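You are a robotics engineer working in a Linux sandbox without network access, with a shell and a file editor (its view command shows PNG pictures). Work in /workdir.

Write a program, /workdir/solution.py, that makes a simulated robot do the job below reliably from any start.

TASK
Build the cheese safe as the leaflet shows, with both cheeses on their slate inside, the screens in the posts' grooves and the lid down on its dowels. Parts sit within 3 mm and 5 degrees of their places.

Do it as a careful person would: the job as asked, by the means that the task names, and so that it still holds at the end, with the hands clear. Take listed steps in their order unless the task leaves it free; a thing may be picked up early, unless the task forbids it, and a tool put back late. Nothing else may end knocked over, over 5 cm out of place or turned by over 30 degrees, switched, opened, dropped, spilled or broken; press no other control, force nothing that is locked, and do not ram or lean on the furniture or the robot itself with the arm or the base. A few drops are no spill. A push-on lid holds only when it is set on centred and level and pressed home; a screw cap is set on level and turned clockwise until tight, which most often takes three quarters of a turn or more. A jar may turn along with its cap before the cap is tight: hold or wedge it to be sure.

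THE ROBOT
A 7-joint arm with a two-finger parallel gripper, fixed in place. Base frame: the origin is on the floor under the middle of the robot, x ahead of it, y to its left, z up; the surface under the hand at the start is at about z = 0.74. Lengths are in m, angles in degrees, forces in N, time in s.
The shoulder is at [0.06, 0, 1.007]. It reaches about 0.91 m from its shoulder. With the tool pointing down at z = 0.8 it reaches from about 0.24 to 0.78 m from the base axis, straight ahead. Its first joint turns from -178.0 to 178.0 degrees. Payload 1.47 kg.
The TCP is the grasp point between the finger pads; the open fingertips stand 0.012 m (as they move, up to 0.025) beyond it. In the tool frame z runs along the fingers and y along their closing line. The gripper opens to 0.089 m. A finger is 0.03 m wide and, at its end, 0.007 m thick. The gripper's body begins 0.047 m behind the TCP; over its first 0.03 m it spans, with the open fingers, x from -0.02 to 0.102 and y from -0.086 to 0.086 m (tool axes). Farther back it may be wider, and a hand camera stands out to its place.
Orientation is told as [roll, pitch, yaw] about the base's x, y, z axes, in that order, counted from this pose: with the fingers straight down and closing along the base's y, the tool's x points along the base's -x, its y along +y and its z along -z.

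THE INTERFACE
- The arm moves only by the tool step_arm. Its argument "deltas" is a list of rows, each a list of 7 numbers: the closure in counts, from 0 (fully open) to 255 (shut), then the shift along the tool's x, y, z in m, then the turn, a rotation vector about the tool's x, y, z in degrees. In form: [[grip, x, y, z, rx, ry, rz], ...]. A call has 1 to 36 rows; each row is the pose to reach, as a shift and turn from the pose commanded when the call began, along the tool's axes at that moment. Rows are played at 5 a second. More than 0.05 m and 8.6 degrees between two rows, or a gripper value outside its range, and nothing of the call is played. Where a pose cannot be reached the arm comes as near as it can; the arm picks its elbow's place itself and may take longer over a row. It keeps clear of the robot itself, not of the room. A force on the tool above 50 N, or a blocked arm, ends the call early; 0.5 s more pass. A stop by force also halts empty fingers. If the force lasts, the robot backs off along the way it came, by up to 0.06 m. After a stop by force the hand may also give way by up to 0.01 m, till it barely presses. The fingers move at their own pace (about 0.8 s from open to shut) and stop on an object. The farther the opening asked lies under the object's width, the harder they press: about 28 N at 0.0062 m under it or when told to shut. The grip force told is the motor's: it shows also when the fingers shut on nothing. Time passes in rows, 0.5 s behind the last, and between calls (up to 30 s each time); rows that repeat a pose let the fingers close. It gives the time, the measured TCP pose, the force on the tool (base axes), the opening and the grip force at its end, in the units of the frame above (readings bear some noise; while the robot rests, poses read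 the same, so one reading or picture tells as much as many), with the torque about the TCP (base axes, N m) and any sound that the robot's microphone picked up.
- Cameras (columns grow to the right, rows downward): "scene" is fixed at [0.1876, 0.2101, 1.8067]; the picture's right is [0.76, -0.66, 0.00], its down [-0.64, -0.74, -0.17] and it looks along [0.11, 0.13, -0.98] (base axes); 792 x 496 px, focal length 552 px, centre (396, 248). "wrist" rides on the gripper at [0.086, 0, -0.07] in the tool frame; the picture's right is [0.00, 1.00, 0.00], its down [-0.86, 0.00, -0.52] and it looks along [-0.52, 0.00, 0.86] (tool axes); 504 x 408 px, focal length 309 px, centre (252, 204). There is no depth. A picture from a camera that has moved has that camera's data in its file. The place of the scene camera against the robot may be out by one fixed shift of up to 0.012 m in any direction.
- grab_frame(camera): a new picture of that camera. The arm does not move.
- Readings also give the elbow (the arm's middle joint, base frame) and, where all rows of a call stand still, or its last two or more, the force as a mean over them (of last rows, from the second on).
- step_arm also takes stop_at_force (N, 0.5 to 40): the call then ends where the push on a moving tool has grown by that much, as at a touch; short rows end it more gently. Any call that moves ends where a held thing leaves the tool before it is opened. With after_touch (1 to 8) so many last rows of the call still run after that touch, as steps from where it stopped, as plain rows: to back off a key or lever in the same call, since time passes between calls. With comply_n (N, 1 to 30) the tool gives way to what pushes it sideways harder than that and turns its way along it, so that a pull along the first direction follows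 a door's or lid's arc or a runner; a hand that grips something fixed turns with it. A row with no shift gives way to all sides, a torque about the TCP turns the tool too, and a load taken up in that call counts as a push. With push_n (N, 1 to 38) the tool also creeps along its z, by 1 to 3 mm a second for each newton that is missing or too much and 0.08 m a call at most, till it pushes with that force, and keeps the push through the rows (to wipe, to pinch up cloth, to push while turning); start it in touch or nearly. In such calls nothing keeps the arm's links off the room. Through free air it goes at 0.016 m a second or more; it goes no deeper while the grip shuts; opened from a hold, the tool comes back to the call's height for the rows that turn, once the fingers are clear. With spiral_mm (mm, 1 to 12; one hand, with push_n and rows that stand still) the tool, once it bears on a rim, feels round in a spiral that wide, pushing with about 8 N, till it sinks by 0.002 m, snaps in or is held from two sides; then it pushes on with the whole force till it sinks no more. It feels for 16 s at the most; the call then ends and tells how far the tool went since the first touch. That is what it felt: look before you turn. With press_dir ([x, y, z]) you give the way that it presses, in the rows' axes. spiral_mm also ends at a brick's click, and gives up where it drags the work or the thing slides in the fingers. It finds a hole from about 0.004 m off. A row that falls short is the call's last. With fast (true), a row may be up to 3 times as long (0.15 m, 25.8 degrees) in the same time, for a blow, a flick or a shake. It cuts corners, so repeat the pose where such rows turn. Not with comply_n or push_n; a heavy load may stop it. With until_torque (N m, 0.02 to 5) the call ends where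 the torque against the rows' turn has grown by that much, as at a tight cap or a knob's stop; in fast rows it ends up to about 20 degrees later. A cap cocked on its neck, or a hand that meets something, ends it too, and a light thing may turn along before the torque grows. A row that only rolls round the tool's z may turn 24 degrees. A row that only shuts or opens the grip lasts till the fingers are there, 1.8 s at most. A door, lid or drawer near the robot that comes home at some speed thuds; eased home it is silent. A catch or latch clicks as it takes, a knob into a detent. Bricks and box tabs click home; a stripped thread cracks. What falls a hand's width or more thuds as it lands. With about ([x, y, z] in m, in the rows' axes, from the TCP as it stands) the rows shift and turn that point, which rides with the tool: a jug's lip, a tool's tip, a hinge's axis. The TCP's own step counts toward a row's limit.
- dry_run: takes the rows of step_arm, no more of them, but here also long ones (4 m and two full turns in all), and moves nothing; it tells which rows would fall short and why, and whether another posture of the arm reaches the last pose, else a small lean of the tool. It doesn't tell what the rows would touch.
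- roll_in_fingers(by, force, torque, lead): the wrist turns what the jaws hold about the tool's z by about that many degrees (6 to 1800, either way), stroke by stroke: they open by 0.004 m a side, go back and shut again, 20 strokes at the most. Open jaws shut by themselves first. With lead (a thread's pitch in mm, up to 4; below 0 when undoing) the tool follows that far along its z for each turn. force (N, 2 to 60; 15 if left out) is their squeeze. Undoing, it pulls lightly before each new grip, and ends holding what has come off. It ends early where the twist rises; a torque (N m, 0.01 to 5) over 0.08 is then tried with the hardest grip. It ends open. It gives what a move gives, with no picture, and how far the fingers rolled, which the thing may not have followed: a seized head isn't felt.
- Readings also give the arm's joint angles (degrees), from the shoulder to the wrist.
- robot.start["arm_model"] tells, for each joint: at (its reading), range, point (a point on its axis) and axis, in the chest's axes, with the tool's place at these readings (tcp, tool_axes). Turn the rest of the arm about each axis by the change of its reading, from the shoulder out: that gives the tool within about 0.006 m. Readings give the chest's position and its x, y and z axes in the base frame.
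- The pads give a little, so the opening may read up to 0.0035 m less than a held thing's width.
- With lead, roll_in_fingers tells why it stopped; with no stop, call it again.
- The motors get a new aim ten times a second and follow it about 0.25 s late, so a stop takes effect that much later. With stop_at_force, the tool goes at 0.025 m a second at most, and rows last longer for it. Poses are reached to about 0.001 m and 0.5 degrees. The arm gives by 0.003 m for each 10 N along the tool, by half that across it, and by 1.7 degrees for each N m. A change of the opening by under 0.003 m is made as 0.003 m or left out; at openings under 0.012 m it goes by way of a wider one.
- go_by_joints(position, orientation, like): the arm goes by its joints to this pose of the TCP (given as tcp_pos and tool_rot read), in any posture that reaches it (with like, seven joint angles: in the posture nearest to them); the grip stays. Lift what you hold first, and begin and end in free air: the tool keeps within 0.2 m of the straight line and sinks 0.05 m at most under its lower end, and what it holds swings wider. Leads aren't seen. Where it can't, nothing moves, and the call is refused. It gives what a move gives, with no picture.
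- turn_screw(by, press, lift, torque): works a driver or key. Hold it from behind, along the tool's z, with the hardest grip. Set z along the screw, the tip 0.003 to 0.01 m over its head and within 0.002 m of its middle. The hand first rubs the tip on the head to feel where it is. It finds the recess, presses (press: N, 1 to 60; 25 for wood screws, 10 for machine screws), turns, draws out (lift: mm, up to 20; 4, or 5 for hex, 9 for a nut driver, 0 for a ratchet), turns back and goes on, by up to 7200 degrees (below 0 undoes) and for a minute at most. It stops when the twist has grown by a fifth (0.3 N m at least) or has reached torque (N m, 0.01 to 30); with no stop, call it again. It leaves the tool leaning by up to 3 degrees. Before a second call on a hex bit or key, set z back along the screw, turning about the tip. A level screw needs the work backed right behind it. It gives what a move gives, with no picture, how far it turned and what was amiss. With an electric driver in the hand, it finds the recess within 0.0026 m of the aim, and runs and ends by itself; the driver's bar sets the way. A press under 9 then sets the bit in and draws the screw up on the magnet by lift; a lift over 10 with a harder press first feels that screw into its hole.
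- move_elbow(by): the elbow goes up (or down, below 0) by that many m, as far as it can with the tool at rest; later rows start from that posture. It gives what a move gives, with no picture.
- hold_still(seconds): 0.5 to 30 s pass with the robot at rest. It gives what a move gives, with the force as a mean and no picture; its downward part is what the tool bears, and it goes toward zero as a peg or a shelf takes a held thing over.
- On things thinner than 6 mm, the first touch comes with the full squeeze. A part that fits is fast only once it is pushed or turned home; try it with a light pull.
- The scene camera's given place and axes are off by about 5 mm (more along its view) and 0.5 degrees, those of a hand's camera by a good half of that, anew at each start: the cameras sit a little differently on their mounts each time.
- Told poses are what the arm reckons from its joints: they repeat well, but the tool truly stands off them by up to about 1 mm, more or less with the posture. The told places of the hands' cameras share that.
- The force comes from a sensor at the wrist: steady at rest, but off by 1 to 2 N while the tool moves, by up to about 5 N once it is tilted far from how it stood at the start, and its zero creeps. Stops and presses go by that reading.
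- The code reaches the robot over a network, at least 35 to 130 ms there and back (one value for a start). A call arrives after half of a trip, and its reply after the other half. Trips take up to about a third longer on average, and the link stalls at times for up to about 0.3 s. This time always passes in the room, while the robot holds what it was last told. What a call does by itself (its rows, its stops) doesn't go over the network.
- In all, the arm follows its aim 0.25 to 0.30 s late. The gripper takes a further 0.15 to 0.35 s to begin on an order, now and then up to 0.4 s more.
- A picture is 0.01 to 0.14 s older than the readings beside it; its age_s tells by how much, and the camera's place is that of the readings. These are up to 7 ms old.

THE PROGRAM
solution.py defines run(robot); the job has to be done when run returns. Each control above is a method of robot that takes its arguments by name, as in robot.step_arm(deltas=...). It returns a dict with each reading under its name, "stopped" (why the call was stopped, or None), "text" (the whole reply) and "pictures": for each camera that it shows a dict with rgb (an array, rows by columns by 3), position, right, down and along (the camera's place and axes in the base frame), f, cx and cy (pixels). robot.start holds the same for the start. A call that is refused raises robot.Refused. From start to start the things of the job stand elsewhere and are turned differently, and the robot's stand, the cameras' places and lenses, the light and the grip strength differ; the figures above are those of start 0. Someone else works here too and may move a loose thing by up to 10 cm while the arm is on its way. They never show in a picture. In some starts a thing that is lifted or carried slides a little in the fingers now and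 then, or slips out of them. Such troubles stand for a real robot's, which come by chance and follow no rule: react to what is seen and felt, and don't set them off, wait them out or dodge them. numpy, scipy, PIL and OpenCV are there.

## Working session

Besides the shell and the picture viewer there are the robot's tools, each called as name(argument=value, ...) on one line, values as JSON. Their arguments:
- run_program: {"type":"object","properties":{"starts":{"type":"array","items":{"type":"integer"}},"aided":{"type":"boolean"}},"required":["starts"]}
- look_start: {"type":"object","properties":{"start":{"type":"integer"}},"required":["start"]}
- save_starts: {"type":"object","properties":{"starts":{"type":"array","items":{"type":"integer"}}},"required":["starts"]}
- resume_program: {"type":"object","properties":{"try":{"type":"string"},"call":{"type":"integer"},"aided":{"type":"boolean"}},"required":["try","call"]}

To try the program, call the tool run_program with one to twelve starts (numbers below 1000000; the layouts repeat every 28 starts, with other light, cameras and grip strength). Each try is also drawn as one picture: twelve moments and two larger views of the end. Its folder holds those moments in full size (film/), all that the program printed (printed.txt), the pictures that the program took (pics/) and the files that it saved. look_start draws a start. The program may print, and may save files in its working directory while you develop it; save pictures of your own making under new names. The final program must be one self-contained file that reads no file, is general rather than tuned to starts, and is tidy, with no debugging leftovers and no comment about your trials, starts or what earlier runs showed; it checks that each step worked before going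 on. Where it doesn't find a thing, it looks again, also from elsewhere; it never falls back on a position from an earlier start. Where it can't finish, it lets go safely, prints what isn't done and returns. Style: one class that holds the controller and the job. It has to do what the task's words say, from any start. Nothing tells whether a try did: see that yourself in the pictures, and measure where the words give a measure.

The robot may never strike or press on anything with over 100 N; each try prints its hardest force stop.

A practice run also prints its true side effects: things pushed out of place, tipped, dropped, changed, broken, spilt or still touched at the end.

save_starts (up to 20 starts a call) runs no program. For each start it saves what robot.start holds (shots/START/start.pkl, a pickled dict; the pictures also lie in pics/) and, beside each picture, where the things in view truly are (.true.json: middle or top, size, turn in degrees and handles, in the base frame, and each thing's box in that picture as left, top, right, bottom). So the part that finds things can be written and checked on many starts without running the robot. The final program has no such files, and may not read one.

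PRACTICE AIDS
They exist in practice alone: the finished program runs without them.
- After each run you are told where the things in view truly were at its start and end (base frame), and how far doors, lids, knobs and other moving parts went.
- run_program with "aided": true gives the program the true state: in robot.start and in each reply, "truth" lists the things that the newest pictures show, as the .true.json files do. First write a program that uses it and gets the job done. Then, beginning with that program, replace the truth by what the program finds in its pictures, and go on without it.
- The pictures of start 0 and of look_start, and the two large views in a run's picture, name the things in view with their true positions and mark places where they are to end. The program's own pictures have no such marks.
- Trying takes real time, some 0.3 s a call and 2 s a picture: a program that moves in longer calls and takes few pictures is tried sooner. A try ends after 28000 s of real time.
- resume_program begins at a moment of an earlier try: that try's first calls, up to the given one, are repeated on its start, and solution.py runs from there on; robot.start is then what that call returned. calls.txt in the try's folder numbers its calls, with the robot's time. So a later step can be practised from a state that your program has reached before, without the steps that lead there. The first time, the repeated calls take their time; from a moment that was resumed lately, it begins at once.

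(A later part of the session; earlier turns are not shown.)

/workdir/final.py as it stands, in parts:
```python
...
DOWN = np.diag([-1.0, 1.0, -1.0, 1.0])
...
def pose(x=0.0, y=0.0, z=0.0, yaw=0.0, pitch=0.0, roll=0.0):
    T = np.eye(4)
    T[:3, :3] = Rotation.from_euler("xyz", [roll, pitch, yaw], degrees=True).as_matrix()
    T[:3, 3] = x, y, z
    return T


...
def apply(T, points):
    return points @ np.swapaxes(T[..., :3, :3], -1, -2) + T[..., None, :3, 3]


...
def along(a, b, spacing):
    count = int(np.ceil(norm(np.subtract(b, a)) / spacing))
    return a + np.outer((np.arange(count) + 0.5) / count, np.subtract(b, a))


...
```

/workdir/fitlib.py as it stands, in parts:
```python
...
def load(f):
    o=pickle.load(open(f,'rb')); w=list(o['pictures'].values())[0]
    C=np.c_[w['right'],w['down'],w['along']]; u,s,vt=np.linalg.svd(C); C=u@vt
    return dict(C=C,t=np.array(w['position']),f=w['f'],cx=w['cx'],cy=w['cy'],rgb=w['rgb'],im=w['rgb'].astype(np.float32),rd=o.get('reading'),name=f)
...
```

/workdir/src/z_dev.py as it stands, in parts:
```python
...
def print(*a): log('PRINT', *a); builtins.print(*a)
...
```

```bash
cd /workdir && cat src/d_parts.py src/y_drop.py src/z_dev.py
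```

```text
# ---------------------------------------------------------------- the kit

REACH, FOLDED = 0.643, 0.2
SLIDE = 0.035
AWKWARD, BLOCKED = 12, 30
ON_TABLE = (0.003, 0.003, 0.0008, 0, 0, 2)


def thing(name, model, carrier=None, place=None, play=ON_TABLE):
    """Something on the table.

    carrier, place: what it stands in, and where in that it starts.
    play: how far its pose may differ from the expected one, along and about level axes.
    """
    return SimpleNamespace(name=name, model=model, carrier=carrier, place=place, play=play,
                           pose=None, home=None, seats=[], rests=[], regrips=[])


def part_from(item, **handling):
    """A thing that is built in.

    grasps: poses of the tool in the part's frame, each with a cost.
    widths, opening: its sizes between the pads, and the opening to come with.
    soft: whether it has to be held lightly.
    wobble: how far it may shift in the fingers, along and about the tool's axes.
    draw: the straight pull that frees it from where it stands.
    seats: its equally good places in the base's frame.
    approach, entry: heights over its seat for the first and the last look.
    push: the force that seats it; slack: how far over its seat it may then seem to stop.
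    snug: whether it goes into or onto something.
    rests: the ways in which it may lie after a fall.
    regrips: the ways in which a hold on it can be changed without letting it fall over.
    """
    vars(item).update(handling, seat=None, done=False, lost=False, failed=[], tolerance=0.0025)
    return item


def rest(model, height, slope, attitude=np.eye(4), probes=None):
    """The shape in an attitude to what it rests on, which may be up to so high and so steep."""
    lying = group([(model, attitude)])
    lying.probes = probes or lying.probes
    return SimpleNamespace(model=lying, attitude=attitude, height=height, slope=slope)


def grasps_from_above(height, turn, leans, lift=0.0):
    return [(pose(z=height + lift * abs(lean) / 20, yaw=yaw, pitch=lean) @ DOWN, abs(lean) / 10)
            for yaw in range(0, 360, turn) for lean in sorted({*leans, *(-a for a in leans)})]


def grasps_lying(attitude, places, gap, leans):
    """Grasps on a part that lies with its top toward +x, the fingertips this gap over what it lies on."""
    heights = gap + 0.024 * np.cos(np.radians(leans)) + 0.015 * np.sin(np.radians(leans))
    return [(inv(attitude) @ pose(x, 0, z, pitch=lean) @ pose(yaw=yaw) @ DOWN, cost + k / 2)
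            for k, x in enumerate(places) for lean, z in zip(leans, heights) for yaw, cost in ((180, 2), (0, 3))]


def grasps_by_edge(half_x, half_y, thickness, depth=0.004):
    """Pinches on the edges of a plate, for when it has fallen over."""
    return [(pose(z=thickness / 2, yaw=yaw) @ pose(x, out - depth, roll=-90) @ pose(pitch=lean) @ pose(yaw=flip) @ DOWN, 5 + 20 * abs(x))
            for yaw, (out, aside) in zip(range(0, 360, 90), [(half_y, half_x), (half_x, half_y)] * 2)
            for x in sorted({k * max(0.0, aside - 0.028) for k in (-1, 0, 1)}) for lean in (0, -25, 25) for flip in (0, 180)]


def makeshifts():
    """Ways to take a grasp leaned, less deep or askew: the change of the grasp, the skew and the added cost.

    The skew leads from the grasp to the tool's pose; the part turns by as much when the fingers shut.
    """
    def about_tips(back, **turn):
        return pose(z=0.014 + 0.7 * back, **turn) @ pose(z=-0.014 - 0.7 * back)
    return [(about_tips(0, pitch=lean) @ pose(z=-back), about_tips(back, roll=skew), 2 + abs(lean) / 20 + 200 * back + (skew / 14) ** 2)
            for lean in (0, -20, 20) for back in (0, 0.006, 0.012, 0.016) for skew in range(-40, 41, 8)]


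def screen_regrips(half):
    """Attitudes of a screen on an edge, each with a grasp to change to there, and a cost.

    On a rail that is the middle of the other rail; on its side it is a corner, half way to that.
    """
    ways = []
    for turn, (wide, high) in zip(range(0, 360, 90), [(half, SCREEN_HEIGHT / 2), (SCREEN_HEIGHT / 2, half)] * 2):
        attitude = pose(z=high, pitch=turn) @ pose(z=-SCREEN_HEIGHT / 2)
        for side in (-1, 1) if turn % 180 else (0,):
            tool = pose(side * (wide - 0.011), 0, 2 * high - 0.011, pitch=45 * side)
            ways += [(attitude, inv(attitude) @ tool @ pose(yaw=yaw) @ DOWN, 5 * abs(side)) for yaw in (0, 180)]
    return ways


def plate_rests(model, height):
    """A plate may lie the right way up, or stand on an edge and lean either way."""
    leans = [pose(**{axis: angle}) for angle in (128, 70) for axis in ("roll", "pitch")]
    return [rest(model, height, 40)] + [rest(model, 0.03, 30, raised(T, -apply(T, model.corners)[:, 2].min())) for T in leans]


def turned(x, y, z, turn, first=0):
    return [pose(x, y, z, yaw) for yaw in range(first, first + 360, turn)]


def either_way_up(seats):
    """A screen's top and bottom are alike."""
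    return seats + [seat @ pose(z=SCREEN_HEIGHT, roll=180) for seat in seats]


def make_posts(holder):
    model, lying = post_shape(), pose(-POST_BODY / 2, 0, 0.012, pitch=90)
    groove, *ribs = (along((-0.052, y, 0.023), (0.052, y, 0.023), 0.01) for y in (0, -0.008, 0.008))
    probes = [(GROOVE, 1.5, groove), (GROOVE, -1, np.vstack(ribs)), (WOOD, 1.5, np.vstack(ribs))]
    grooves = np.vstack([along((x, y, 0.02), (x, y, 0.11), 0.015) for x, y, _ in ring(0, 0.009, count=4)])
    rests = [rest(model, 0.03, 15, lying, probes), rest(model, 0.034, 30, probes=model.probes + [(GROOVE, 0.5, grooves)])]
    return [part_from(
        thing("post", model, holder, pose(*at, BOARD), (0.0015, 0.0015, 0.0003, 0.5, 0.5, 1)),
        grasps=grasps_from_above(0.091, 90, (0, 8, 16)) + grasps_lying(lying, (0.025, 0.04, 0, -0.025), 0.003, (0, 30, 45)),
        widths=(0.024,), opening=0.042, soft=False, wobble=(0.0015, 0.0007, 0.001, 0.3, 1, 0.7), draw=0.018,
        approach=0.02 + SLIDE, entry=0.017, push=8, slack=0.0023, snug=True, rests=rests) for at in HOLDER_SOCKETS]


def make_slate():
    model = slate_shape()
    return part_from(
        thing("slate", model), grasps=grasps_from_above(0.067, 90, (0, 15)) + grasps_by_edge(0.068, 0.047, SLATE_THICKNESS),
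        widths=(0.018, SLATE_THICKNESS), opening=0.045, soft=False, wobble=(0.002, 0.001, 0.001, 0.7, 1.5, 3), draw=0.02,
        seats=turned(0, 0, BOARD, 180), approach=POST_TOP + 0.02, entry=0.012, push=4, slack=0.0025, snug=False,
        rests=plate_rests(model, 0.07))


def make_cheese(name, model, colour, width, x, turn):
    height = model.corners[:, 2].max()
    lying = pose(-height / 2, 0, width / 2, pitch=90)
    grasps = (grasps_from_above(0.026, turn, (0, 12, 24), 0.003) + grasps_lying(lying, (0,), 0.01, (0,))
              + grasps_by_edge(0.016, 0.016, height))
    probes = cheese_probes(colour, 0.02, outline(ring(0.028, 0.009, 0.016), 0.008), outline(ring(0.02, 0.028, 0.034), 0.012))
    return part_from(
        thing(name, model), grasps=grasps,
        widths=(width, height), opening=0.058, soft=True, wobble=(0.002, 0.001, 0.001, 1, 1.5, 1), draw=0.02,
        seats=turned(x, 0, BOARD + SLATE_THICKNESS, turn), approach=0.085, entry=0.012, push=3, slack=0.0025, snug=False,
        rests=[rest(model, 0.06, 25), rest(model, 0.04, 20, lying, probes)])


def make_screen(name, half, rack, slot):
    model, flat = screen_shape(half), pose(0, -SCREEN_HEIGHT / 2, 0.003, roll=-90)
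    by_edge = [(inv(flat) @ grasp, cost) for grasp, cost in grasps_by_edge(half, SCREEN_HEIGHT / 2, 0.006, -0.002)]
    return part_from(
        thing(name, model, rack, pose(0, slot, RACK_FLOOR), (0.003, 0.001, 0.0003, 0.7, 0.1, 0.5)),
        grasps=grasps_from_above(SCREEN_HEIGHT - 0.011, 180, (0, 12)) + by_edge,
        widths=(0.006,), opening=0.022, soft=False, wobble=(0.001, 0.0006, 0.0004, 0.3, 0.5, 0.5), draw=0.026,
        approach=POST_TOP + 0.025, entry=POST_TOP + 0.005, push=10, slack=0.008, snug=True, regrips=screen_regrips(half),
        rests=[rest(model, 0.04, 35), rest(model, 0.15, 75, flat, board_probes(half, SCREEN_HEIGHT / 2, 0.003, GREEN, 0.008))])


def make_lid():
    model = lid_shape()
    return part_from(
        thing("lid", model), grasps=grasps_from_above(0.045, 30, (0, 8, 16, 24, 32), 0.003) + grasps_by_edge(0.108, 0.088, 0.01),
        widths=(0.03, 0.01), opening=0.06, soft=False, wobble=(0.002, 0.001, 0.001, 0.7, 1.5, 2), draw=0.02,
        seats=turned(0, 0, BOARD + POST_BODY, 180), approach=0.02 + SLIDE, entry=0.017, push=12, slack=0.0023, snug=True,
        rests=plate_rests(model, 0.16))


# ======== development only: opens the fingers on the way, to practise the recovery
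_D = SimpleNamespace(rng=None, left={}, names=DROP_NAMES, each=DROP_EACH, only=DROP_ONLY)
_play0, _install0, _mis0 = CheeseSafeBuilder.play, CheeseSafeBuilder.install, CheeseSafeBuilder.misplaced
def _dplay(self, poses, **k):
    p = self.held
    if _D.rng is None and self.base.pose is not None: _D.rng = np.random.default_rng(int(abs(self.base.pose[0, 3]) * 1e6))
    if p and any(n in p.name for n in _D.names) and _D.left.setdefault(id(p), _D.each) > 0 and not p.failed[1:] and norm((poses[-1] - self.aim)[:2, 3]) > 0.05 and tilt(self.in_hand) < 35 and (p.name != 'post' or _D.rng.random() < .7):
        _D.left[id(p)] -= 1
        first = next(i for i, T in enumerate(poses) if norm((T - self.aim)[:2, 3]) > 0.015)
        cut = first + int(_D.rng.integers(-2, 2)) if 'early' in _D.names else int(_D.rng.uniform(.25, .9) * len(poses)) + 1
        rows = [[self.closure if i < cut else max(0, round(255 * (1 - (p.widths[0] + .008) / FULL_OPENING))), T] for i, T in enumerate(poses[:max(cut, 0) + 4])]
        for f in range(0, len(rows), 30):
            self.note(self.robot.step_arm(deltas=[[c, *map(float, step_between(self.aim, T))] for c, T in rows[f:f + 30]], **k)); self.aim = self.tool
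        self.grip(p.widths[0] + .008); self.play([self.aim] * 4)
        raise RuntimeError('PRACTICE DROP')
    return _play0(self, poses, **k)
CheeseSafeBuilder.play = _dplay
if _D.only:
    CheeseSafeBuilder.install = lambda s, p: _install0(s, p) if any(n in p.name for n in _D.only) else True
    _build0 = CheeseSafeBuilder.build
    CheeseSafeBuilder.build = lambda s, step: _build0(s, step) if any(n in step[0].name for n in _D.only) else None


# ======== development only
import builtins, pickle, time, traceback
np.set_printoptions(precision=2, suppress=True, linewidth=200)
_LOG = open('log.txt', 'w')
def log(*a): builtins.print(*a, file=_LOG, flush=True)
def print(*a): log('PRINT', *a); builtins.print(*a)
K = CheeseSafeBuilder
NAMES = {'base': 'cheese safe base', 'post holder': 'post holder', 'screen rack': 'screen holder', 'post': 'grooved post', 'slate': 'cheese slate', 'lid': 'cheese safe lid'}
S = SimpleNamespace(n=0, truth=[], calls=0)
def _mm(d): return np.r_[d[:3] * 1000, d[3:]].round(1)
def _truth(item, T):
    c = [t for t in S.truth if t['name'] == NAMES.get(item.name, item.name)]
    if not c: return ''
    mid = apply(T, ((item.model.corners.min(0) + item.model.corners.max(0)) / 2)[None])[0]
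    t = min(c, key=lambda t: norm(mid - t['centre']))
    return f"| vs truth {((mid - t['centre']) * 1000).round(1)} yaw {wrap(heading(T) - t['yaw'], 90):.1f} tilt {t['tilt']}"
def _wrap(name, after=None, before=None):
    f = getattr(K, name)
    def g(self, *a, **k):
        if before: before(self, *a, **k)
        r = f(self, *a, **k)
        if after: after(self, r, *a, **k)
        return r
    setattr(K, name, g)
def _look(self):
    o = self.robot.grab_frame(camera='wrist'); S.truth = o.get('truth', []); S.n += 1; S.calls += 1
    pic = o['pictures']['wrist']
    pickle.dump(dict(pictures={'wrist': {k: v for k, v in pic.items() if k != 'rgb'}}, truth=S.truth, corr=self.correction, held=self.held.name if self.held else None,
                     reading={k: v for k, v in self.reading.items() if k != 'pictures'}, things=[(t.name, t.pose) for t in self.things]), open(f'L{S.n:03d}.pkl', 'wb'))
    cv2.imwrite(f'L{S.n:03d}.png', pic['rgb'][..., ::-1])
    log(f'  look {S.n} call {S.calls} t={self.reading["t"]} z={self.tool[2,3]:.3f} r={radius(self.tool):.3f} tw={twist(self.tool):.0f} tilt={tilt(self.tool):.0f} J3={self.reading["joint angles"][2]:.0f} open={self.reading["opening"]} gf={self.reading["gripper_force"]}')
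    return make_view(pic, self.tool, self.reading['opening'], self.correction)
K.look = _look
def _note(self, r, reply):
    if reply is not self.robot.start: S.calls += 1
    if reply.get('sound'): log('  SOUND', reply['sound'], 't', reply['t'])
_wrap('note', _note)
def _play(self, r, poses, **k):
    if not r or k.get('push_n'):
        log('  stop', self.reading['stopped'], k, 'short', _mm(step_between(self.tool, poses[-1])), 'F', self.reading['force'], 'open', self.reading['opening'], 't', self.reading['t'], 'call', S.calls)
        if k.get('push_n') or not self.reading['stopped']: log('     ', self.reading['text'][:300].replace('\n', ' '))
_wrap('play', _play)
_wrap('match', lambda s, r, item, starts, *a, **k: log(f'    match {item.name} q={r[1]:.2f} moved', _mm(step_between(starts[0], r[0])), _truth(item, r[0])))
_wrap('confirm', lambda s, r, item, views, *a: r or log('    NOT confirmed', item.name, colour_score(item.model, item.pose[None], views)))
_wrap('discover', lambda s, r, item, *a: log('    discover', item.name, r, None if item.pose is None else (item.pose[:3, 3].round(3).tolist(), round(heading(item.pose)), round(tilt(item.pose)), _truth(item, item.pose))))
_wrap('sight_held', lambda s, r: s.held and log('    HELD', s.held.name, r, _mm(step_between(DOWN, s.in_hand))[:3], 'tilt', round(tilt(s.in_hand), 1), 'foot z', round(s.held.pose[2, 3] - TABLE, 4), 'T', s.reading['wrist_torque']))
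_wrap('calibrate', lambda s, r, e: log('  correction', _mm(step_between(np.eye(4), s.correction)), 'base yaw', round(heading(s.base.pose), 1), 'label', [round(float(label_score(s.base.pose @ pose(yaw=y), e + r)), 2) for y in (0, 180)]))
_wrap('install', None, lambda s, p: log('==', p.name, 't', s.reading['t'], 'call', S.calls))
_wrap('choose_grasp', lambda s, g, p: log(f'  grasp at {(g[0][:3,3]*1000).round()} tilt {tilt(g[0]):.0f} skew {tilt(g[1]):.0f} lean {tilt(p.pose@g[0]@g[1]):.0f} effort {s.effort(p.pose @ g[0] @ g[1], p, .01):.2f} seat {s.best_seat(p, g[0])[0]:.2f} stretch {stretch(p.pose @ g[0] @ g[1]):.3f}'))
_wrap('grip', lambda s, r, w: log(f'  grip {w:.4f} ->', s.reading['opening'], s.reading['gripper_force'], 'F', s.reading['force']))
_wrap('let_go', None, lambda s, p: log('  let go; in base', _mm(step_between(s.base.pose, p.pose))[:3]))
_wrap('sits', lambda s, r, p, views: log('  CHECK', len(views), p.name, r, _mm(step_between(s.base.pose @ p.seat, p.pose))))
for _n in ('bring_nearer', 'work_in', 'set_aside', 'find', 'regrip'): _wrap(_n, None, lambda s, p, *a, _n=_n: log('  >>', _n, p.name))
_wrap('unwind', lambda s, r, T: log('  unwind', np.round(S.j[:5]), '->', np.round(s.reading['joint angles'][:5])), lambda s, T: setattr(S, 'j', s.reading['joint angles']))
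def _keep(s, p): pickle.dump(({k: v for k, v in vars(s).items() if k not in ('robot', 'reading')}, [q is p for q in s.parts].index(True)), open(f'state{S.calls}.pkl', 'wb')); log('  STATE', S.calls)
_wrap('regroup', None, _keep)
def run(robot):
    try: CheeseSafeBuilder(robot).run()
    except Exception: log(traceback.format_exc()); raise
def _restore(robot, path):
    b = CheeseSafeBuilder(robot); old, k = pickle.load(open(path, 'rb'))
    new = {id(o): n for o, n in zip(old['things'], b.things)}
    for o, n in zip(old['things'], b.things):
        for a in ('pose', 'home', 'seats', 'seat', 'lost'):
            if hasattr(o, a): setattr(n, a, getattr(o, a))
        n.carrier = new.get(id(o.carrier))
    b.posts = [new[id(p)] for p in old['posts']]
    for a in ('correction', 'calibrated', 'closure', 'in_hand'): setattr(b, a, old[a])
    b.held = new.get(id(old['held'])); S.calls = int(path.split('state')[1][:-4])
    return b, b.parts[k]
```

```bash
cd /workdir && cat src/c_vision.py; cat digest.py dg.sh show.sh
```

```text
# ---------------------------------------------------------------- pictures

# Shades of each colour: its weight, its mean log(R/G), log(G/B) and log(G) against the table's
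# own colour, and the lower triangle of the matrix that scales a difference to standard deviations.
PALETTE = np.array([
    (YELLOW, 0.95, 0.00, -0.01, 0.01, 52, -3.9, 13.5, 6.8, 2.0, 5.7),
    (YELLOW, 0.05, 0.07, -0.10, -0.63, 22, 0.0, 7.0, 1.5, 1.5, 4.0),
    (WOOD, 0.88, 0.06, -0.49, -0.09, 47, -10.9, 17.5, 6.5, 3.8, 5.0),
    (WOOD, 0.12, 0.15, -0.35, -0.95, 21, -6.1, 7.1, 1.2, 0.6, 2.3),
    (GREEN, 0.90, -0.30, -0.67, -0.16, 28, -2.6, 20.0, 0.7, 4.4, 4.6),
    (GREEN, 0.10, -0.24, -0.59, -0.77, 19, -7.3, 12.6, 0.4, -1.2, 2.7),
    (GREY, 1.00, -0.16, -0.86, -0.78, 35, -1.1, 25.0, 1.5, 1.6, 3.8),
    (WHITE, 1.00, -0.11, -0.74, 0.22, 46, -1.7, 23.0, 4.7, 4.7, 5.0),
    (ORANGE, 0.85, 0.30, -0.22, -0.29, 28, -15.6, 15.1, 6.4, 2.6, 4.0),
    (ORANGE, 0.05, 0.35, -0.26, -1.09, 18, -5.8, 10.3, 0.6, 0.2, 3.2),
    (ORANGE, 0.10, 0.12, -0.38, 0.28, 28, -15.6, 15.1, 6.4, 2.6, 6.0),
    (DARK, 1.00, 0.00, -0.70, -1.80, 6.7, 0.0, 4.0, 0.0, 0.0, 3.3),
    (FLOOR, 1.00, 0.15, -0.61, -0.87, 18, -5.8, 10.7, 1.6, -0.4, 3.6)], np.float32)


def colour_features(rgb):
    log = np.log(cv2.GaussianBlur(rgb.astype(np.float32), (0, 0), 0.8) + 6)
    return np.dstack([log[..., 0] - log[..., 1], log[..., 1] - log[..., 2], log[..., 1]])


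def colour_shares(rgb):
    """For each pixel, how likely it is to show each colour of the palette, and a narrow dark groove."""
    features = colour_features(rgb)
    table = (features[..., 1] > 0.66) & (features[..., 0] < 0.25) & (features[..., 2] > 4.2)
    features -= np.median(features[table], 0) if table.mean() > 0.02 else np.float32((0.15, 0.84, 5.08))
    likelihood = np.zeros(rgb.shape[:2] + (FLOOR + 1,), np.float32)
    for shade in PALETTE:
        scale = np.zeros((3, 3), np.float32)
        scale[np.tril_indices(3)] = shade[5:]
        cost = (((features - shade[2:5]) @ scale) ** 2).sum(-1)
        likelihood[..., int(shade[0])] += shade[1] * np.linalg.det(scale) * (1 + cost / 8) ** -5.5
    darker = cv2.morphologyEx(features[..., 2], cv2.MORPH_BLACKHAT, cv2.getStructuringElement(cv2.MORPH_ELLIPSE, (13, 13)))
    return np.dstack([likelihood / (likelihood.sum(-1, keepdims=True) + 0.5), np.clip(2.5 * darker - 0.15, 0, 1)])


def project(view, points):
    local = (points - view.camera[:3, 3]) @ view.camera[:3, :3]
    return local[..., :2] / np.maximum(local[..., 2:], 0.005) * view.focal + view.centre


def make_view(picture, tool, opening, correction):
    """A picture with its camera's pose, its colours and the pixels that the fingers leave free."""
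    camera = pose(*picture["position"])
    axes = np.c_[picture["right"], picture["down"], picture["along"]]
    camera[:3, :3] = Rotation.from_matrix(axes).as_matrix()
    view = SimpleNamespace(
        told=camera, camera=camera @ correction, tool=tool, focal=picture["f"],
        centre=np.array([picture["cx"], picture["cy"]]) - 0.5,
        tones=np.sqrt(picture["rgb"].astype(np.float32)), shares=colour_shares(picture["rgb"]))
    view.free = np.pad(np.ones(np.subtract(view.tones.shape[:2], 4), np.uint8), 2)
    for corners in finger_boxes(opening):
        pixels = project(view, apply(tool, corners))
        cv2.fillConvexPoly(view.free, cv2.convexHull(pixels.round().astype(np.int32)), 0)
    return view


def pixel_index(view, pixels):
    rows, columns = view.free.shape
    return (np.clip(pixels[..., 1] + 0.5, 0, rows - 1).astype(int),
            np.clip(pixels[..., 0] + 0.5, 0, columns - 1).astype(int))


def colour_score(model, poses, views):
    """How well the colours in the views agree with the part at each of the poses (1 at best)."""
    total = 0
    for colour, weight, points in model.probes:
        world, agree, seen = apply(poses, points), 0, 0
        for view in views:
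            index = pixel_index(view, project(view, world))
            share, free = view.shares[..., colour][index], view.free[index]
            agree, seen = agree + free * (share if weight > 0 else 1 - share), seen + free
        total += abs(weight) * np.log(0.05 + ((agree + 0.04) / (seen + 0.1)).mean(-1))
    return np.exp(total / sum(abs(weight) for _, weight, _ in model.probes))


def evolve(score, candidates, spread, rng, climbers=128):
    """The best row found by letting the best candidates climb, ever fewer and in ever finer steps."""
    values = score(candidates)
    while climbers:
        parents = candidates[np.argsort(-values)[:climbers]]
        jitter = rng.normal(size=(climbers, 8 + 400 // climbers, len(spread))) * spread
        jitter[:, 0] = 0
        tried = parents[:, None] + jitter
        results = score(tried.reshape(-1, len(spread))).reshape(climbers, -1)
        candidates, values = tried[np.arange(climbers), results.argmax(1)], results.max(1)
        climbers, spread = climbers // 2, spread * 0.75
    return candidates[0]


def search(model, T, views, span, rng, count, possible):
    """Yields possible poses within the span around T whose colours fit, the best first."""
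    def placed(steps):
        return T @ motion(steps * (1, 1, 1, 1, 1, 0)) @ motion(steps * (0, 0, 0, 0, 0, 1))

    def score(steps):
        values = []
        for poses in np.array_split(placed(steps), len(steps) // 4000 + 1):
            agreement = colour_score(model, poses, views)
            agreement[agreement > 0.3] *= possible(poses[agreement > 0.3])
            values.append(agreement)
        return np.concatenate(values) * (abs(steps[:, :5]) <= span[:5]).all(1)
    span = np.asarray(span, float)
    spread = np.minimum(span / 2, [0.009] * 3 + [8] * 3)
    candidates = rng.uniform(-1, 1, (count, 6)) * span
    for _ in range(3):
        best = evolve(score, candidates, spread, rng)
        nearby = best + rng.uniform(-1, 1, (3000, 6)) * np.minimum(span, [0.03] * 3 + [180] * 3)
        best = evolve(score, np.vstack([best, nearby]), spread, rng, 32)
        if score(best[None]) < 0.55:
            return
        yield placed(best)
        candidates = candidates[norm(candidates[:, :3] - best[:3], axis=1) > 0.04]


def hidden(points, eye, model, T):
    """Which of the points the part at T hides from the eye."""
    back = inv(T)
    near = apply(back, points) @ model.planes[:, :3].T + model.planes[:, 3] + 2e-4
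    far = apply(back, eye[None]) @ model.planes[:, :3].T + model.planes[:, 3] + 2e-4
    crossing = near / (near - far + 1e-12)
    enter = np.maximum.reduceat(np.where(near > far, crossing, 0), model.first_planes, 1)
    leave = np.minimum.reduceat(np.where(near > far, 1, crossing), model.first_planes, 1)
    return (leave > np.maximum(enter, 0)).any(1)


REACH_PX = np.arange(-20, 20.1, 0.5)


def edge_evidence(model, T, view, others):
    """The part's visible edge points, and how much the picture looks like that edge at each offset."""
    eye = view.camera[:3, 3]
    points = apply(T, model.points)
    faces = model.faces @ T[:3, :3].T
    facing = (faces * (eye - points)[:, None]).sum(-1)
    rim = facing[:, 0] * facing[:, 1] < 0
    crease = (facing.min(1) > 0) & ((faces[:, 0] * faces[:, 1]).sum(1) < 0.8)
    pixels = project(view, points)
    keep = np.flatnonzero((rim | crease) & (view.free[pixel_index(view, pixels)] > 0))
    for other, where in [(model, T), *others]:
        keep = keep[~hidden(points[keep], eye, other, where)]
    tangents = model.tangents[keep] @ T[:3, :3].T
    across = np.cross(tangents, points[keep] - eye)
    usable = norm(across, axis=1) > 0.15 * norm(points[keep] - eye, axis=1)
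    keep, across = keep[usable], across[usable]
    if len(keep) < 8:
        return None
    across *= np.where((across * faces[keep].sum(1)).sum(1) < 0, -1, 1)[:, None]
    normals = (across @ view.camera[:3, :3])[:, :2]
    normals /= norm(normals, axis=1, keepdims=True)
    lines = (pixels[keep, None] + normals[:, None] * REACH_PX[:, None]).astype(np.float32)
    sideways = (normals[:, None, ::-1] * (1, -1)).astype(np.float32)
    tones = sum(cv2.remap(view.tones, lines + k * sideways, None, cv2.INTER_LINEAR) for k in (-1, 0, 1)) / 3
    contrast = gaussian_filter1d(norm(np.roll(tones, -2, 1) - np.roll(tones, 2, 1), axis=2), 1.0, axis=1)
    index = pixel_index(view, lines)
    own = view.shares[index + (model.colours[keep, None],)]
    inner, outer = np.roll(own, 4, 1), np.roll(own, -4, 1)
    fitting = (0.3 + 0.7 * inner) * np.where(rim[keep, None], 1 - 0.4 * outer, 0.2 + 0.4 * outer)
    peaks = (contrast == maximum_filter1d(contrast, 5, axis=1)) & (contrast > 0.25) & (view.free[index] > 0)
    peaks[:, :5] = peaks[:, -5:] = False
    before, after = np.roll(contrast, 1, 1), np.roll(contrast, -1, 1)
    offsets = REACH_PX + 0.25 * (after - before) / np.maximum(2 * contrast - before - after, 1e-6)
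    return SimpleNamespace(view=view, points=model.points[keep], pixels=pixels[keep], normals=normals, rim=rim[keep],
                           strength=peaks * fitting * contrast / (contrast + 0.8), offsets=offsets,
                           slack=np.maximum(1.2, 0.0005 * view.focal / norm(points[keep] - eye, axis=1)))


def sensitivity(edges, T, frame):
    """Pixels that each edge point moves along its normal per m and degree of a step in the frame."""
    view, points = edges.view, apply(T, edges.points)
    local = apply(inv(view.camera), points)
    slope = np.c_[edges.normals, -(edges.normals * local[:, :2]).sum(1) / local[:, 2]] * view.focal / local[:, 2:]
    slope = slope @ view.camera[:3, :3].T @ frame[:3, :3]
    return np.c_[slope, np.radians(np.cross(apply(inv(frame), points), slope))]


def nearest_edges(edges, T, window):
    """Offset from each edge point at T to the best picture edge within the window, and its weight."""
    moved = ((project(edges.view, apply(T, edges.points)) - edges.pixels) * edges.normals).sum(1)
    gaps = edges.offsets - moved[:, None]
    weights = edges.strength / (1 + (gaps / window) ** 2) ** 2
    pick = np.arange(len(gaps)), weights.argmax(1)
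    return gaps[pick], weights[pick]


def solve(rows, gaps, weights, spread, so_far):
    """Weighted least-squares step, with the whole step held to the given spread."""
    rows = rows * spread
    prior = np.divide(so_far, spread, out=np.zeros(len(spread)), where=spread > 0)
    return spread * np.linalg.solve(rows.T @ (rows * weights[:, None]) + np.eye(len(spread)),
                                    rows.T @ (weights * gaps) - prior)


def fit(model, start, views, spread, rng, others=(), frame=None):
    """Lays the part's edges on the pictures' edges. Gives the pose and the share of edges found.

    The spread tells how far the pose may be off along and about the frame's axes.
    """
    frame = start if frame is None else frame
    spread, step = np.asarray(spread, float), np.zeros(6)
    T = start
    for scale in (1.0, 0.4, 0.0):
        found = [e for e in (edge_evidence(model, T, view, others) for view in views) if e]
        if not found:
            return start, 0.0
        rows = np.vstack([sensitivity(e, T, frame) for e in found])
        if scale:
            blurred = gaussian_filter1d(np.vstack([e.strength for e in found]), 1.5 + 1.5 * scale, axis=1)

            def score(steps):
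                index = np.clip(2 * (steps @ rows.T - REACH_PX[0]) + 0.5, 0, len(REACH_PX) - 1).astype(int)
                strain = (((step + steps) / np.maximum(spread, 1e-9)) ** 2).sum(1)
                return blurred[np.arange(len(rows)), index].mean(1) / (1 + 0.02 * strain)
            step = step + evolve(score, rng.normal(size=(1500, 6)) * spread * scale, spread * scale / 3, rng, 8)
        for window in (2.0, 1.5, 1.0, 1.0, 1.0):
            T = frame @ motion(step) @ inv(frame) @ start
            gaps, weights = np.hstack([nearest_edges(e, T, window) for e in found])
            step = step + solve(rows, gaps, weights, spread, step)
        T = frame @ motion(step) @ inv(frame) @ start
    rim, slack = np.concatenate([e.rim for e in found]), np.concatenate([e.slack for e in found])
    return T, float(((abs(gaps) < slack) & (weights > 0.08 / slack))[rim].sum() / (rim.sum() + 5))


def camera_correction(model, T, views, rng, others=()):
    """The error in the wrist camera's told place, from views of one part lying on the table."""
    found = []
    for view in views:
        own, share = fit(model, T, [view], (0.005, 0.005, 0.003, 0.3, 0.3, 1), rng, others)
        edges = edge_evidence(model, own, view, others)
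        if share > 0.6 and edges.rim.sum() > 180:
            gaps, edges.weights = nearest_edges(edges, own, 1.0)
            edges.targets = edges.pixels + edges.normals * gaps[:, None]
            found.append(edges)
    spread = np.array([0.01, 0.01, 0, 0, 0, 2] + [0.004] * 3 + [0.4] * 3)
    step = np.zeros(12)
    for _ in range(6 if found else 0):
        now = T @ motion(step[:6])
        for e in found:
            e.view.camera = e.view.told @ motion(step[6:])
        rows = np.vstack([np.c_[sensitivity(e, now, now), -sensitivity(e, now, e.view.camera)] for e in found])
        gaps = np.concatenate([((e.targets - project(e.view, apply(now, e.points))) * e.normals).sum(1) for e in found])
        step += solve(rows, gaps, np.concatenate([e.weights for e in found]), spread, step)
    return motion(step[6:]), T @ motion(step[:6]), len(found)


def label_score(T, views):
    """How blue the middle of the front face looks, for the base at T."""
    points = apply(T, np.vstack([along((-0.03, -0.088, z), (0.03, -0.088, z), 0.003) for z in (0.007, 0.013)]))
    scores = [-9.0]
    for view in views:
        towards = view.camera[:3, 3] - points.mean(0)
        index = pixel_index(view, project(view, points))
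        if -T[:3, 1] @ towards > 0.12 * norm(towards) and view.free[index].all():
            scores.append(np.mean(view.tones[index] @ (-1, 0, 1)))
    return max(scores)

import sys,re,glob
for d in sys.argv[1:]:
    L=open(d+'/log.txt').read().split('\n'); part=''; out=[]; chk=[]
    for i,l in enumerate(L):
        if l.startswith('=='): part=l
        elif l.startswith('PRINT') or l.startswith('  >>') or 'NOT confirmed' in l or ('CHECK' in l and 'False' in l) or ('discover' in l and 'False' in l) or 'SOUND' in l or 'Traceback' in l or 'Error' in l or ('  stop' in l and 'as much as was asked' not in l):
            n=[x for x in L[:i] if x.startswith('  look')]; k=n[-1].split()[1] if n else ''
            l=re.sub(r'; the commanded pose[^{)]*','',l)
            out.append(f'  [{part[3:].split(" t ")[0]} L{k}] {l.strip()[:170]}')
    print(d, len([x for x in L if x.startswith('  look')]),'looks'); print('\n'.join(out))
#!/bin/bash
# dg.sh run : the story of every mishap
for d in $(ls -dv runs/$1*); do echo $d; awk '/^  look/{n=$2} /^==/{t=0} /PRINT|Traceback/{t=1} t&&/PRINT|discover|grasp at|>> [bwsr]|CHECK|Error/{sub(/^ +/,"");print " L" n, $0}' $d/log.txt | grep -v "CHECK 3.*True" | sed 's/; the commanded pose[^)]*//; s/; trying again//; s/  */ /g; s/| vs truth/vs/; s/the arm was stopped (stopped in//; s/PRINT //; s/ stretch.*//' | cut -c1-${2:-125}; done
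#!/bin/bash
# show.sh run from to [width]
sed -n "/look $2 /,/look $3 /p" runs/$1/log.txt | sed 's/; the commanded pose[^{]*//; s/stopped in row [0-9]*: the force on the tool changed by as much as was asked/touch/; s/, .press_dir.: \[[^]]*\]//; s/  */ /g' | cut -c1-${4:-150}
```

```bash
cd /workdir && ./show.sh 042_start63 37 48 190; echo ------; ./show.sh 042_start62 40 45 190
```

```text
 look 37 call 117 t=241.4 z=0.920 r=0.679 tw=-43 tilt=0 J3=2 open=0.022 gf=0.0
 match screen rack q=0.91 moved [-0.7 -0.5 1.3 0. 0. -0. ] | vs truth [-0.9 0.8 1.3] yaw -0.3 tilt 0
 match short screen q=0.95 moved [-0.2 -0.8 0.2 -0.3 0. -0. ] | vs truth [-0.8 -0.1 -0.2] yaw -0.3 tilt 0
 grip 0.0000 -> 0.0056 26.6 F [0.2, -0.2, -0.4]
 grip 0.0140 -> 0.014 0.0 F [-0.1, -0.1, -0.2]
PRINT short screen: PRACTICE DROP; trying again
 STATE 124
 let go; in base [-174.5 150. 185.3]
 grip 0.0220 -> 0.022 0.0 F [0.2, 0.0, -0.5]
 look 38 call 128 t=259.9 z=1.109 r=0.530 tw=0 tilt=28 J3=-7 open=0.022 gf=0.1
 match base q=0.96 moved [ 0. -0.1 0. 0. 0. -0.1] | vs truth [-0.7 0.8 0. ] yaw -0.4 tilt 0
 >> find short screen
 look 39 call 130 t=264.1 z=1.109 r=0.589 tw=0 tilt=28 J3=5 open=0.0886 gf=0.2
 look 40 call 132 t=268.2 z=1.089 r=0.621 tw=-93 tilt=0 J3=9 open=0.0886 gf=0.1
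 look 41 call 135 t=275.5 z=1.089 r=0.620 tw=94 tilt=0 J3=-22 open=0.0886 gf=0.0
 match short screen q=0.27 moved [-1.3 0.2 -0. -0.2 -0. -0.1] | vs truth [-32.4 -23.7 -0.4] yaw -0.3 tilt 0
 match short screen q=0.25 moved [-2.2 0.7 -0.1 -0.9 0. 0.2] | vs truth [336.6 -35.6 53.6] yaw -36.2 tilt 90
 match short screen q=0.39 moved [ 2.2 3.4 0. 0. 0. 22.8] | vs truth [14.9 11. 33.6] yaw -11.2 tilt 90
 match short screen q=0.43 moved [-1.8 -3.4 0. 0. 0. 89.9] | vs truth [14.8 11.5 33.6] yaw -34.4 tilt 90
 match short screen q=0.40 moved [-1.4 -4.4 0. 0. 0. 21.2] | vs truth [14.9 11. 33.6] yaw -11.2 tilt 90
 match short screen q=0.54 moved [ -0.5 -2.9 -5.2 60.8 9.1 -28.4] | vs truth [-3.3 0.2 -5.3] yaw -38.7 tilt 90
 match short screen q=0.59 moved [ 0.5 -1.6 -0.3 -0. -0.1 0.7] | vs truth [-3.8 -0. -6.7] yaw -37.7 tilt 90
 match short screen q=0.49 moved [ -6.9 -0.8 -3.4 24.1 -50.6 75.4] | vs truth [ 1.2 21. 3.8] yaw 6.6 tilt 90
 match short screen q=0.54 moved [-10.6 -2.2 0.7 -2.3 -1.1 3.6] | vs truth [-5.8 25. -4.7] yaw 7.1 tilt 90
 match short screen q=0.61 moved [-15.1 11.8 -7.9 -0.1 -0.8 5. ] | vs truth [-1.7 0.2 17.3] yaw -0.6 tilt 0
 match short screen q=0.78 moved [ -0.9 0.9 5.3 179.1 -1.3 2.7] | vs truth [ -3. 2.1 -90.6] yaw -1.4 tilt 0
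 match short screen q=0.97 moved [-3.3 1.1 -0.9 0.1 4. 0.1] | vs truth [-1.5 0.1 1. ] yaw -24.9 tilt 90
 match short screen q=0.97 moved [-0. 0. -0. -0. 0. -0.] | vs truth [-1.5 0.1 1. ] yaw -24.6 tilt 90
 discover short screen True ([0.074, 0.565, 0.764], -74, 90, '| vs truth [-1.5 0.1 1. ] yaw -24.6 tilt 90')
 grasp at [ 30. 0. 131.] tilt 0 skew 32 lean 58 effort 6.27 seat 0.06 stretch 0.304
 stop stopped in row 20: the force on the tool passed its limit at 57 N (the readings are from after the stop){} short [-18.6 18. 9.8 4. -3.4 6.2] F [-0.9, 0.5, -0.3] open 0.022 t 299.1 call
PRINT short screen: the arm was stopped (stopped in row 20: the force on the tool passed its limit at 57 N (the readings are from after the stop)
 STATE 137
 let go; in base [-284.6 106.1 24. ]
 grip 0.0220 -> 0.022 0.0 F [0.3, 0.5, -0.7]
 unwind [114. 2. -72. 144. 73.] -> [ 88. -12. -27. 115. -8.]
 look 42 call 143 t=307.1 z=1.110 r=0.531 tw=0 tilt=28 J3=-27 open=0.022 gf=0.0
 match base q=0.96 moved [ 0.1 -0.1 0. 0. 0. 0.1] | vs truth [-0.7 0.7 0. ] yaw -0.3 tilt 0
 >> find short screen
 look 43 call 146 t=311.9 z=1.109 r=0.525 tw=-0 tilt=28 J3=-12 open=0.0889 gf=0.1
 look 44 call 148 t=316.1 z=0.979 r=0.556 tw=-93 tilt=0 J3=-13 open=0.0889 gf=0.1
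 look 45 call 151 t=323.4 z=0.980 r=0.557 tw=93 tilt=0 J3=-43 open=0.0889 gf=0.0
 match short screen q=0.31 moved [-4.6 -0.5 0.2 -0.1 -0. -0.1] | vs truth [-35.1 -21.6 -0.2] yaw -0.4 tilt 0
 match short screen q=0.07 moved [-0.6 -0. -0. -0. -0. -0.1] | vs truth [338.1 -33.9 53.6] yaw -36.4 tilt 90
 match short screen q=0.38 moved [ 4.7 0.1 0. 0. 0. 22.2] | vs truth [15. 9.5 33.6] yaw -16.8 tilt 90
 match short screen q=0.37 moved [ 5.4 -2.4 0. 0. 0. 89.8] | vs truth [13. -0.8 33.6] yaw -37.4 tilt 90
 match short screen q=0.38 moved [ 0.4 3.2 0. 0. 0. 88.5] | vs truth [12. 4.9 33.6] yaw -40.5 tilt 90
 match short screen q=0.53 moved [ 1.7 -8.5 0.3 -2.9 3.1 179.2] | vs truth [-5. -5.9 34.8] yaw -5.3 tilt 0
 match short screen q=0.81 moved [ -0.7 4.1 7.1 176.3 7.7 2.1] | vs truth [ -3. -1.3 -71.2] yaw -0.3 tilt 0
 match short screen q=0.65 moved [ 7.5 3.2 -3.7 25.9 8.2 22.7] | vs truth [55. 17.4 5.8] yaw -2.3 tilt 0
 match short screen q=0.75 moved [ 3.3 -6.4 1.9 -4.1 -2.1 2.2] | vs truth [56.5 20.1 6.2] yaw 0.3 tilt 0
 match short screen q=0.44 moved [ -4.3 -1.5 -0.9 -51. 6.4 -30.6] | vs truth [3.6 5.1 7.5] yaw -12.1 tilt 90
 match short screen q=0.40 moved [ 0.8 -4.6 0.7 -2.9 -0.4 3.4] | vs truth [4.1 5.5 9.3] yaw -7.5 tilt 90
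 match short screen q=0.97 moved [-4.1 -0.6 1.4 0.4 0.5 0.1] | vs truth [-1.2 -0.1 1.2] yaw 14.9 tilt 90
 match short screen q=0.97 moved [-0. -0. -0. 0. 0. -0.] | vs truth [-1.2 -0.1 1.2] yaw 14.6 tilt 90
 discover short screen True ([0.149, 0.479, 0.764], 56, 90, '| vs truth [-1.2 -0.1 1.2] yaw 14.6 tilt 90')
 grasp at [-30. -0. -18.] tilt 0 skew 32 lean 58 effort 6.32 seat 0.06 stretch 0.305
 unwind [117. 21. -43. 94. 15.] -> [ 72. -33. 1. 134. 1.]
 look 46 call 155 t=348.2 z=0.837 r=0.431 tw=21 tilt=55 J3=-28 open=0.0217 gf=0.0
 match short screen q=0.91 moved [ 1.6 0.2 -0.6 -0.2 0.1 -0.1] | vs truth [0.4 0.6 0.9] yaw -8.4 tilt 90
 stop stopped in row 2: the force on the tool passed its limit at 57 N (the readings are from after the stop){} short [-6.9 13.9 9. 5.2 -3.1 7.6] F [0.0, -0.5, -0.6] open 0.0217 t 349.4 call
PRINT short screen: the arm was stopped (stopped in row 2: the force on the tool passed its limit at 57 N (the readings are from after the stop)
 STATE 156
 let go; in base [-214.8 15.9 23.9]
 grip 0.0220 -> 0.0217 0.1 F [0.0, 0.3, 0.8]
 unwind [ 77. 2. -31. 145. 74.] -> [ 30. -12. 25. 116. 8.]
 look 47 call 162 t=357.4 z=1.110 r=0.531 tw=0 tilt=28 J3=25 open=0.0217 gf=0.0
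 match base q=0.96 moved [0.3 0.2 0. 0. 0. 0. ] | vs truth [-0.4 0.9 0. ] yaw -0.3 tilt 0
 >> find short screen
 look 48 call 165 t=361.7 z=1.110 r=0.448 tw=-0 tilt=28 J3=27 open=0.0889 gf=0.1
------
 look 40 call 125 t=251.7 z=1.088 r=0.565 tw=-93 tilt=0 J3=2 open=0.0884 gf=0.0
 look 41 call 128 t=259.0 z=1.088 r=0.565 tw=93 tilt=0 J3=-27 open=0.0884 gf=0.0
 match short screen q=0.25 moved [ 1.8 -0.7 0. 0.3 -0. -0. ] | vs truth [-29.1 -28.1 -0.3] yaw -0.5 tilt 0
 match short screen q=0.23 moved [-0.7 -0.7 -0.1 0.3 0. -0.1] | vs truth [ 253.3 -216. 11.6] yaw -16.1 tilt 0
 match short screen q=0.40 moved [ 0.4 -2.6 0. 0. 0. 89.5] | vs truth [ 4. -0.2 28.6] yaw 28.3 tilt 95
 match short screen q=0.39 moved [ 1.3 5.1 0. 0. 0. 91.2] | vs truth [ 4.1 0.2 28.6] yaw 27.7 tilt 95
 match short screen q=0.37 moved [-0.9 3.2 0. 0. 0. 87.6] | vs truth [ 3.3 -0.2 28.6] yaw 26.4 tilt 95
 match short screen q=0.59 moved [ -6.7 7.4 -6.1 -36. 72.7 -150.7] | vs truth [ 3.5 -3.1 -7.5] yaw -32.1 tilt 95
 match short screen q=0.59 moved [-0.9 -0.2 -0.5 -1.5 0.5 2.3] | vs truth [ 3.6 -3.3 -8.8] yaw -30.0 tilt 95
 match short screen q=0.46 moved [ -0.9 8.1 -7.8 -46.9 33.2 91.4] | vs truth [-11.3 14.9 -3.1] yaw 6.7 tilt 95
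 match short screen q=0.48 moved [-0.2 -0.1 -2.4 -0. 2.4 1. ] | vs truth [-10.7 14.7 -6.3] yaw 7.4 tilt 95
 match short screen q=0.47 moved [ 3.1 -7.8 -1. 17.2 19.9 8.6] | vs truth [ 30.3 -42.2 3. ] yaw -23.1 tilt 0
 match short screen q=0.46 moved [ 0.1 0.8 -0.3 -0.3 -0. 1.4] | vs truth [ 30.7 -43.1 3.1] yaw -21.6 tilt 0
 match short screen q=0.96 moved [-0.8 10.1 -1.2 4.9 -1.1 -0.5] | vs truth [ 2.2 -0.3 0.9] yaw -5.7 tilt 95
 match short screen q=0.96 moved [ 0. 0.1 -0. 0. -0. -0. ] | vs truth [ 2.1 -0.2 0.8] yaw -5.8 tilt 95
 discover short screen True ([0.166, 0.464, 0.764], -56, 85, '| vs truth [ 2.1 -0.2 0.8] yaw -5.8 tilt 95')
 grasp at [-72. 0. 85.] tilt 90 skew 40 lean 51 effort 4.04 seat 132.56 stretch 0.645
 look 42 call 131 t=283.0 z=0.830 r=0.621 tw=56 tilt=43 J3=-19 open=0.0215 gf=0.0
 match short screen q=0.77 moved [-1.7 0.4 -0.7 0.1 -0.5 0.1] | vs truth [0.2 1. 0.5] yaw -4.1 tilt 95
 grip 0.0000 -> 0.0099 27.3 F [-1.1, 0.5, 1.7]
 >> regrip short screen
 stop touch{'stop_at_force': 3} short [-0.1 0.8 14.1 0. 0. -0.2] F [-0.6, -0.7, 0.3] open 0.0059 t 300.8 call 138
 grip 0.0130 -> 0.0129 0.1 F [-0.6, -0.5, -0.2]
 grip 0.0000 -> 0.0059 27.0 F [-0.1, -0.3, -0.5]
 look 43 call 142 t=307.1 z=0.845 r=0.516 tw=25 tilt=45 J3=-58 open=0.0059 gf=27.0
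 match short screen q=0.76 moved [ 0.9 -0.5 -1.4 0.2 0.2 0.1] | vs truth [ 0.2 0.7 -1.1] yaw -14.2 tilt 90
 match short screen q=0.91 moved [-3.7 -0.6 -2.5 0.1 -0.3 0.1] | vs truth [-0.8 0.1 0. ] yaw -14.1 tilt 90
 match base q=0.75 moved [ 0.4 -0.4 0. 0. 0. 0.2] | vs truth [-0. 0. 0.] yaw 0.2 tilt 0
 HELD short screen True [ 42.8 0.1 -24.1] tilt 45.2 foot z 0.0577 T [0.06, -0.07, 0.01]
 >> regrip short screen
PRINT Stopped: it found no way there; nothing moved.
 let go; in base [ 63.5 -148.5 101.7]
 grip 0.0220 -> 0.0221 0.0 F [-0.8, -0.2, -0.3]
 unwind [ 86. 10. -10. 121. 116.] -> [ 26. -15. 26. 118. 11.]
PRINT Not in place: slate, round cheese, square cheese, short screen, short screen, long screen, long screen, lid
```

```bash
cd /workdir && python - <<'E'
import pickle,numpy as np
d=pickle.load(open('runs/042_start63/L046.pkl','rb'))
r=d['reading']; print({k:r[k] for k in ('tcp_pos','tool_rot','joint angles','elbow')})
for t in d['truth']: print(t['name'],t['centre'])
for n,T in d['things']: print(n,T[:3,3].round(3))
import glob
s=pickle.load(open(glob.glob('shots/*/start.pkl')[0],'rb'))
for j in s['arm_model']['joints'] if 'joints' in s['arm_model'] else s['arm_model'].items(): print(j)
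E
grep -n "^13[5-8]\|^15[3-7]" runs/042_start63/calls.txt | cut -c1-200; ls runs/042_start63/film
```

```text
{'tcp_pos': [0.18, 0.4144, 0.8366], 'tool_rot': [-54.7, 7.4, -137.5], 'joint angles': [81.7, 7.2, -28.3, 145.1, 86.5, 55.1, -63.7], 'elbow': [0.097, 0.0779, 1.292]}
cheese safe base [0.367, 0.481, 0.75]
grooved post [0.291, 0.41, 0.818]
grooved post [0.457, 0.424, 0.818]
grooved post [0.277, 0.539, 0.818]
grooved post [0.446, 0.553, 0.818]
short screen [0.113, 0.522, 0.763]
short screen [0.141, 0.702, 0.805]
long screen [0.172, 0.727, 0.805]
long screen [0.203, 0.752, 0.805]
cheese slate [0.427, 0.216, 0.775]
round cheese [0.408, 0.107, 0.755]
square cheese [0.504, 0.055, 0.753]
cheese safe lid [0.632, 0.267, 0.762]
post holder [0.05, 0.551, 0.75]
screen holder [0.156, 0.714, 0.754]
base [0.366 0.482 0.74 ]
post holder [0.049 0.551 0.74 ]
screen rack [0.156 0.715 0.74 ]
post [0.287 0.409 0.76 ]
post [0.456 0.424 0.76 ]
post [0.276 0.539 0.761]
post [0.446 0.553 0.76 ]
slate [0.427 0.217 0.74 ]
round cheese [0.408 0.107 0.74 ]
square cheese [0.504 0.056 0.74 ]
short screen [0.149 0.479 0.764]
short screen [0.14  0.702 0.748]
long screen [0.171 0.727 0.748]
long screen [0.202 0.752 0.748]
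lid [0.632 0.268 0.74 ]
('at', [100.46, 0.1, 0.46, 105.3, -0.01, 74.63, -79.0])
('range', [[-175.0, 175.0], [-116.0, 118.0], [-175.0, 175.0], [-3.0, 181.0], [-175.0, 175.0], [-95.0, 178.0], [-175.0, 175.0]])
('point', [[0.06, 0.0, 0.0], [0.06, 0.0, 0.0], [0.0599, 0.0005, 0.293], [0.05, 0.0521, 0.2929], [-0.0165, 0.3965, 0.2767], [-0.0165, 0.3965, 0.2767], [-0.0309, 0.4711, 0.1796]])
('axis', [[0.0, 0.0, 1.0], [-0.9834, -0.1816, 0.0], [-0.0003, 0.0018, 1.0], [-0.9819, -0.1894, 0.0], [-0.1826, 0.9466, -0.2656], [-0.9819, -0.1895, -0.0002], [0.0003, -0.0005, -1.0]])
('slides', [False, False, False, False, False, False, False])
('tcp', [-0.0308, 0.471, 0.0298])
('tool_axes', [[-1.0, 0.0014, -0.0003], [0.0014, 1.0, -0.0005], [0.0003, -0.0005, -1.0]])
135:135 275.6 s grab_frame
136:136 293.5 s move_elbow
137:137 299.1 s step_arm
138:138 299.9 s step_arm
153:153 343.8 s go_by_joints
154:154 348.2 s step_arm
155:155 348.3 s grab_frame
156:156 349.4 s step_arm
157:157 350.2 s step_arm
00_0s.png
01_28s.png
02_78s.png
03_100s.png
04_129s.png
05_160s.png
06_202s.png
07_252s.png
08_341s.png
09_420s.png
10_538s.png
11_668s.png
```

View /workdir/runs/042_start63/L046.png

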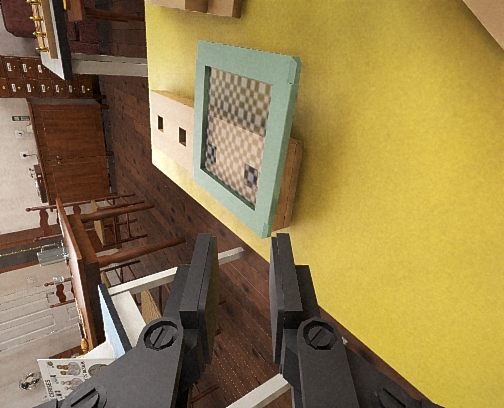

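```bash
cd /workdir && python - <<'E'
import pickle,numpy as np
from final import *
d=pickle.load(open('runs/042_start63/L046.pkl','rb'))
r=d['reading']; roll,pitch,yaw=r['tool_rot']; T=pose(*r['tcp_pos'],yaw,pitch,roll)@DOWN
np.set_printoptions(precision=3,suppress=True)
print(T)
for n,P in d['things']:
    if n=='post':
        pts=apply(P,along((0,0,0),(0,0,0.1275),0.03)); pts=np.vstack([pts,apply(P,np.array([(0,0,.1275)]))])
        print(apply(inv(T),pts))
        break
E
sed -n '/look 46 /,/look 47 /p' runs/042_start63/log.txt | cut -c1-400 | head -5; cat runs/042_start63/printed.txt | cut -c1-300 | head
```

```text
[[ 0.731  0.468 -0.497  0.18 ]
 [ 0.67  -0.355  0.652  0.414]
 [ 0.129 -0.809 -0.573  0.837]
 [ 0.     0.     0.     1.   ]]
[[ 0.067  0.103 -0.02 ]
 [ 0.07   0.082 -0.035]
 [ 0.073  0.062 -0.049]
 [ 0.077  0.041 -0.064]
 [ 0.08   0.021 -0.079]
 [ 0.081  0.01  -0.086]]
  look 46 call 155 t=348.2 z=0.837 r=0.431 tw=21 tilt=55 J3=-28 open=0.0217 gf=0.0
    match short screen q=0.91 moved [ 1.6  0.2 -0.6 -0.2  0.1 -0.1] | vs truth [0.4 0.6 0.9] yaw -8.4 tilt 90
  stop stopped in row 2: the force on the tool passed its limit at 57 N (the readings are from after the stop); the commanded pose is now the measured one {} short [-6.9 13.9  9.   5.2 -3.1  7.6] F [0.0, -0.5, -0.6] open 0.0217 t 349.4 call 156
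PRINT short screen: the arm was stopped (stopped in row 2: the force on the tool passed its limit at 57 N (the readings are from after the stop); the commanded pose is now the measured one); trying again
  STATE 156
short screen: PRACTICE DROP; trying again
short screen: the arm was stopped (stopped in row 20: the force on the tool passed its limit at 57 N (the readings are from after the stop); the commanded pose is now the measured one); trying again
short screen: the arm was stopped (stopped in row 2: the force on the tool passed its limit at 57 N (the readings are from after the stop); the commanded pose is now the measured one); trying again
short screen: the fingers met something; trying again
short screen: PRACTICE DROP; trying again
short screen: the fingers didn't get it; trying again
Stopped: the hand can't get at the short screen.
Not in place: slate, round cheese, square cheese, short screen, long screen, long screen, lid
```

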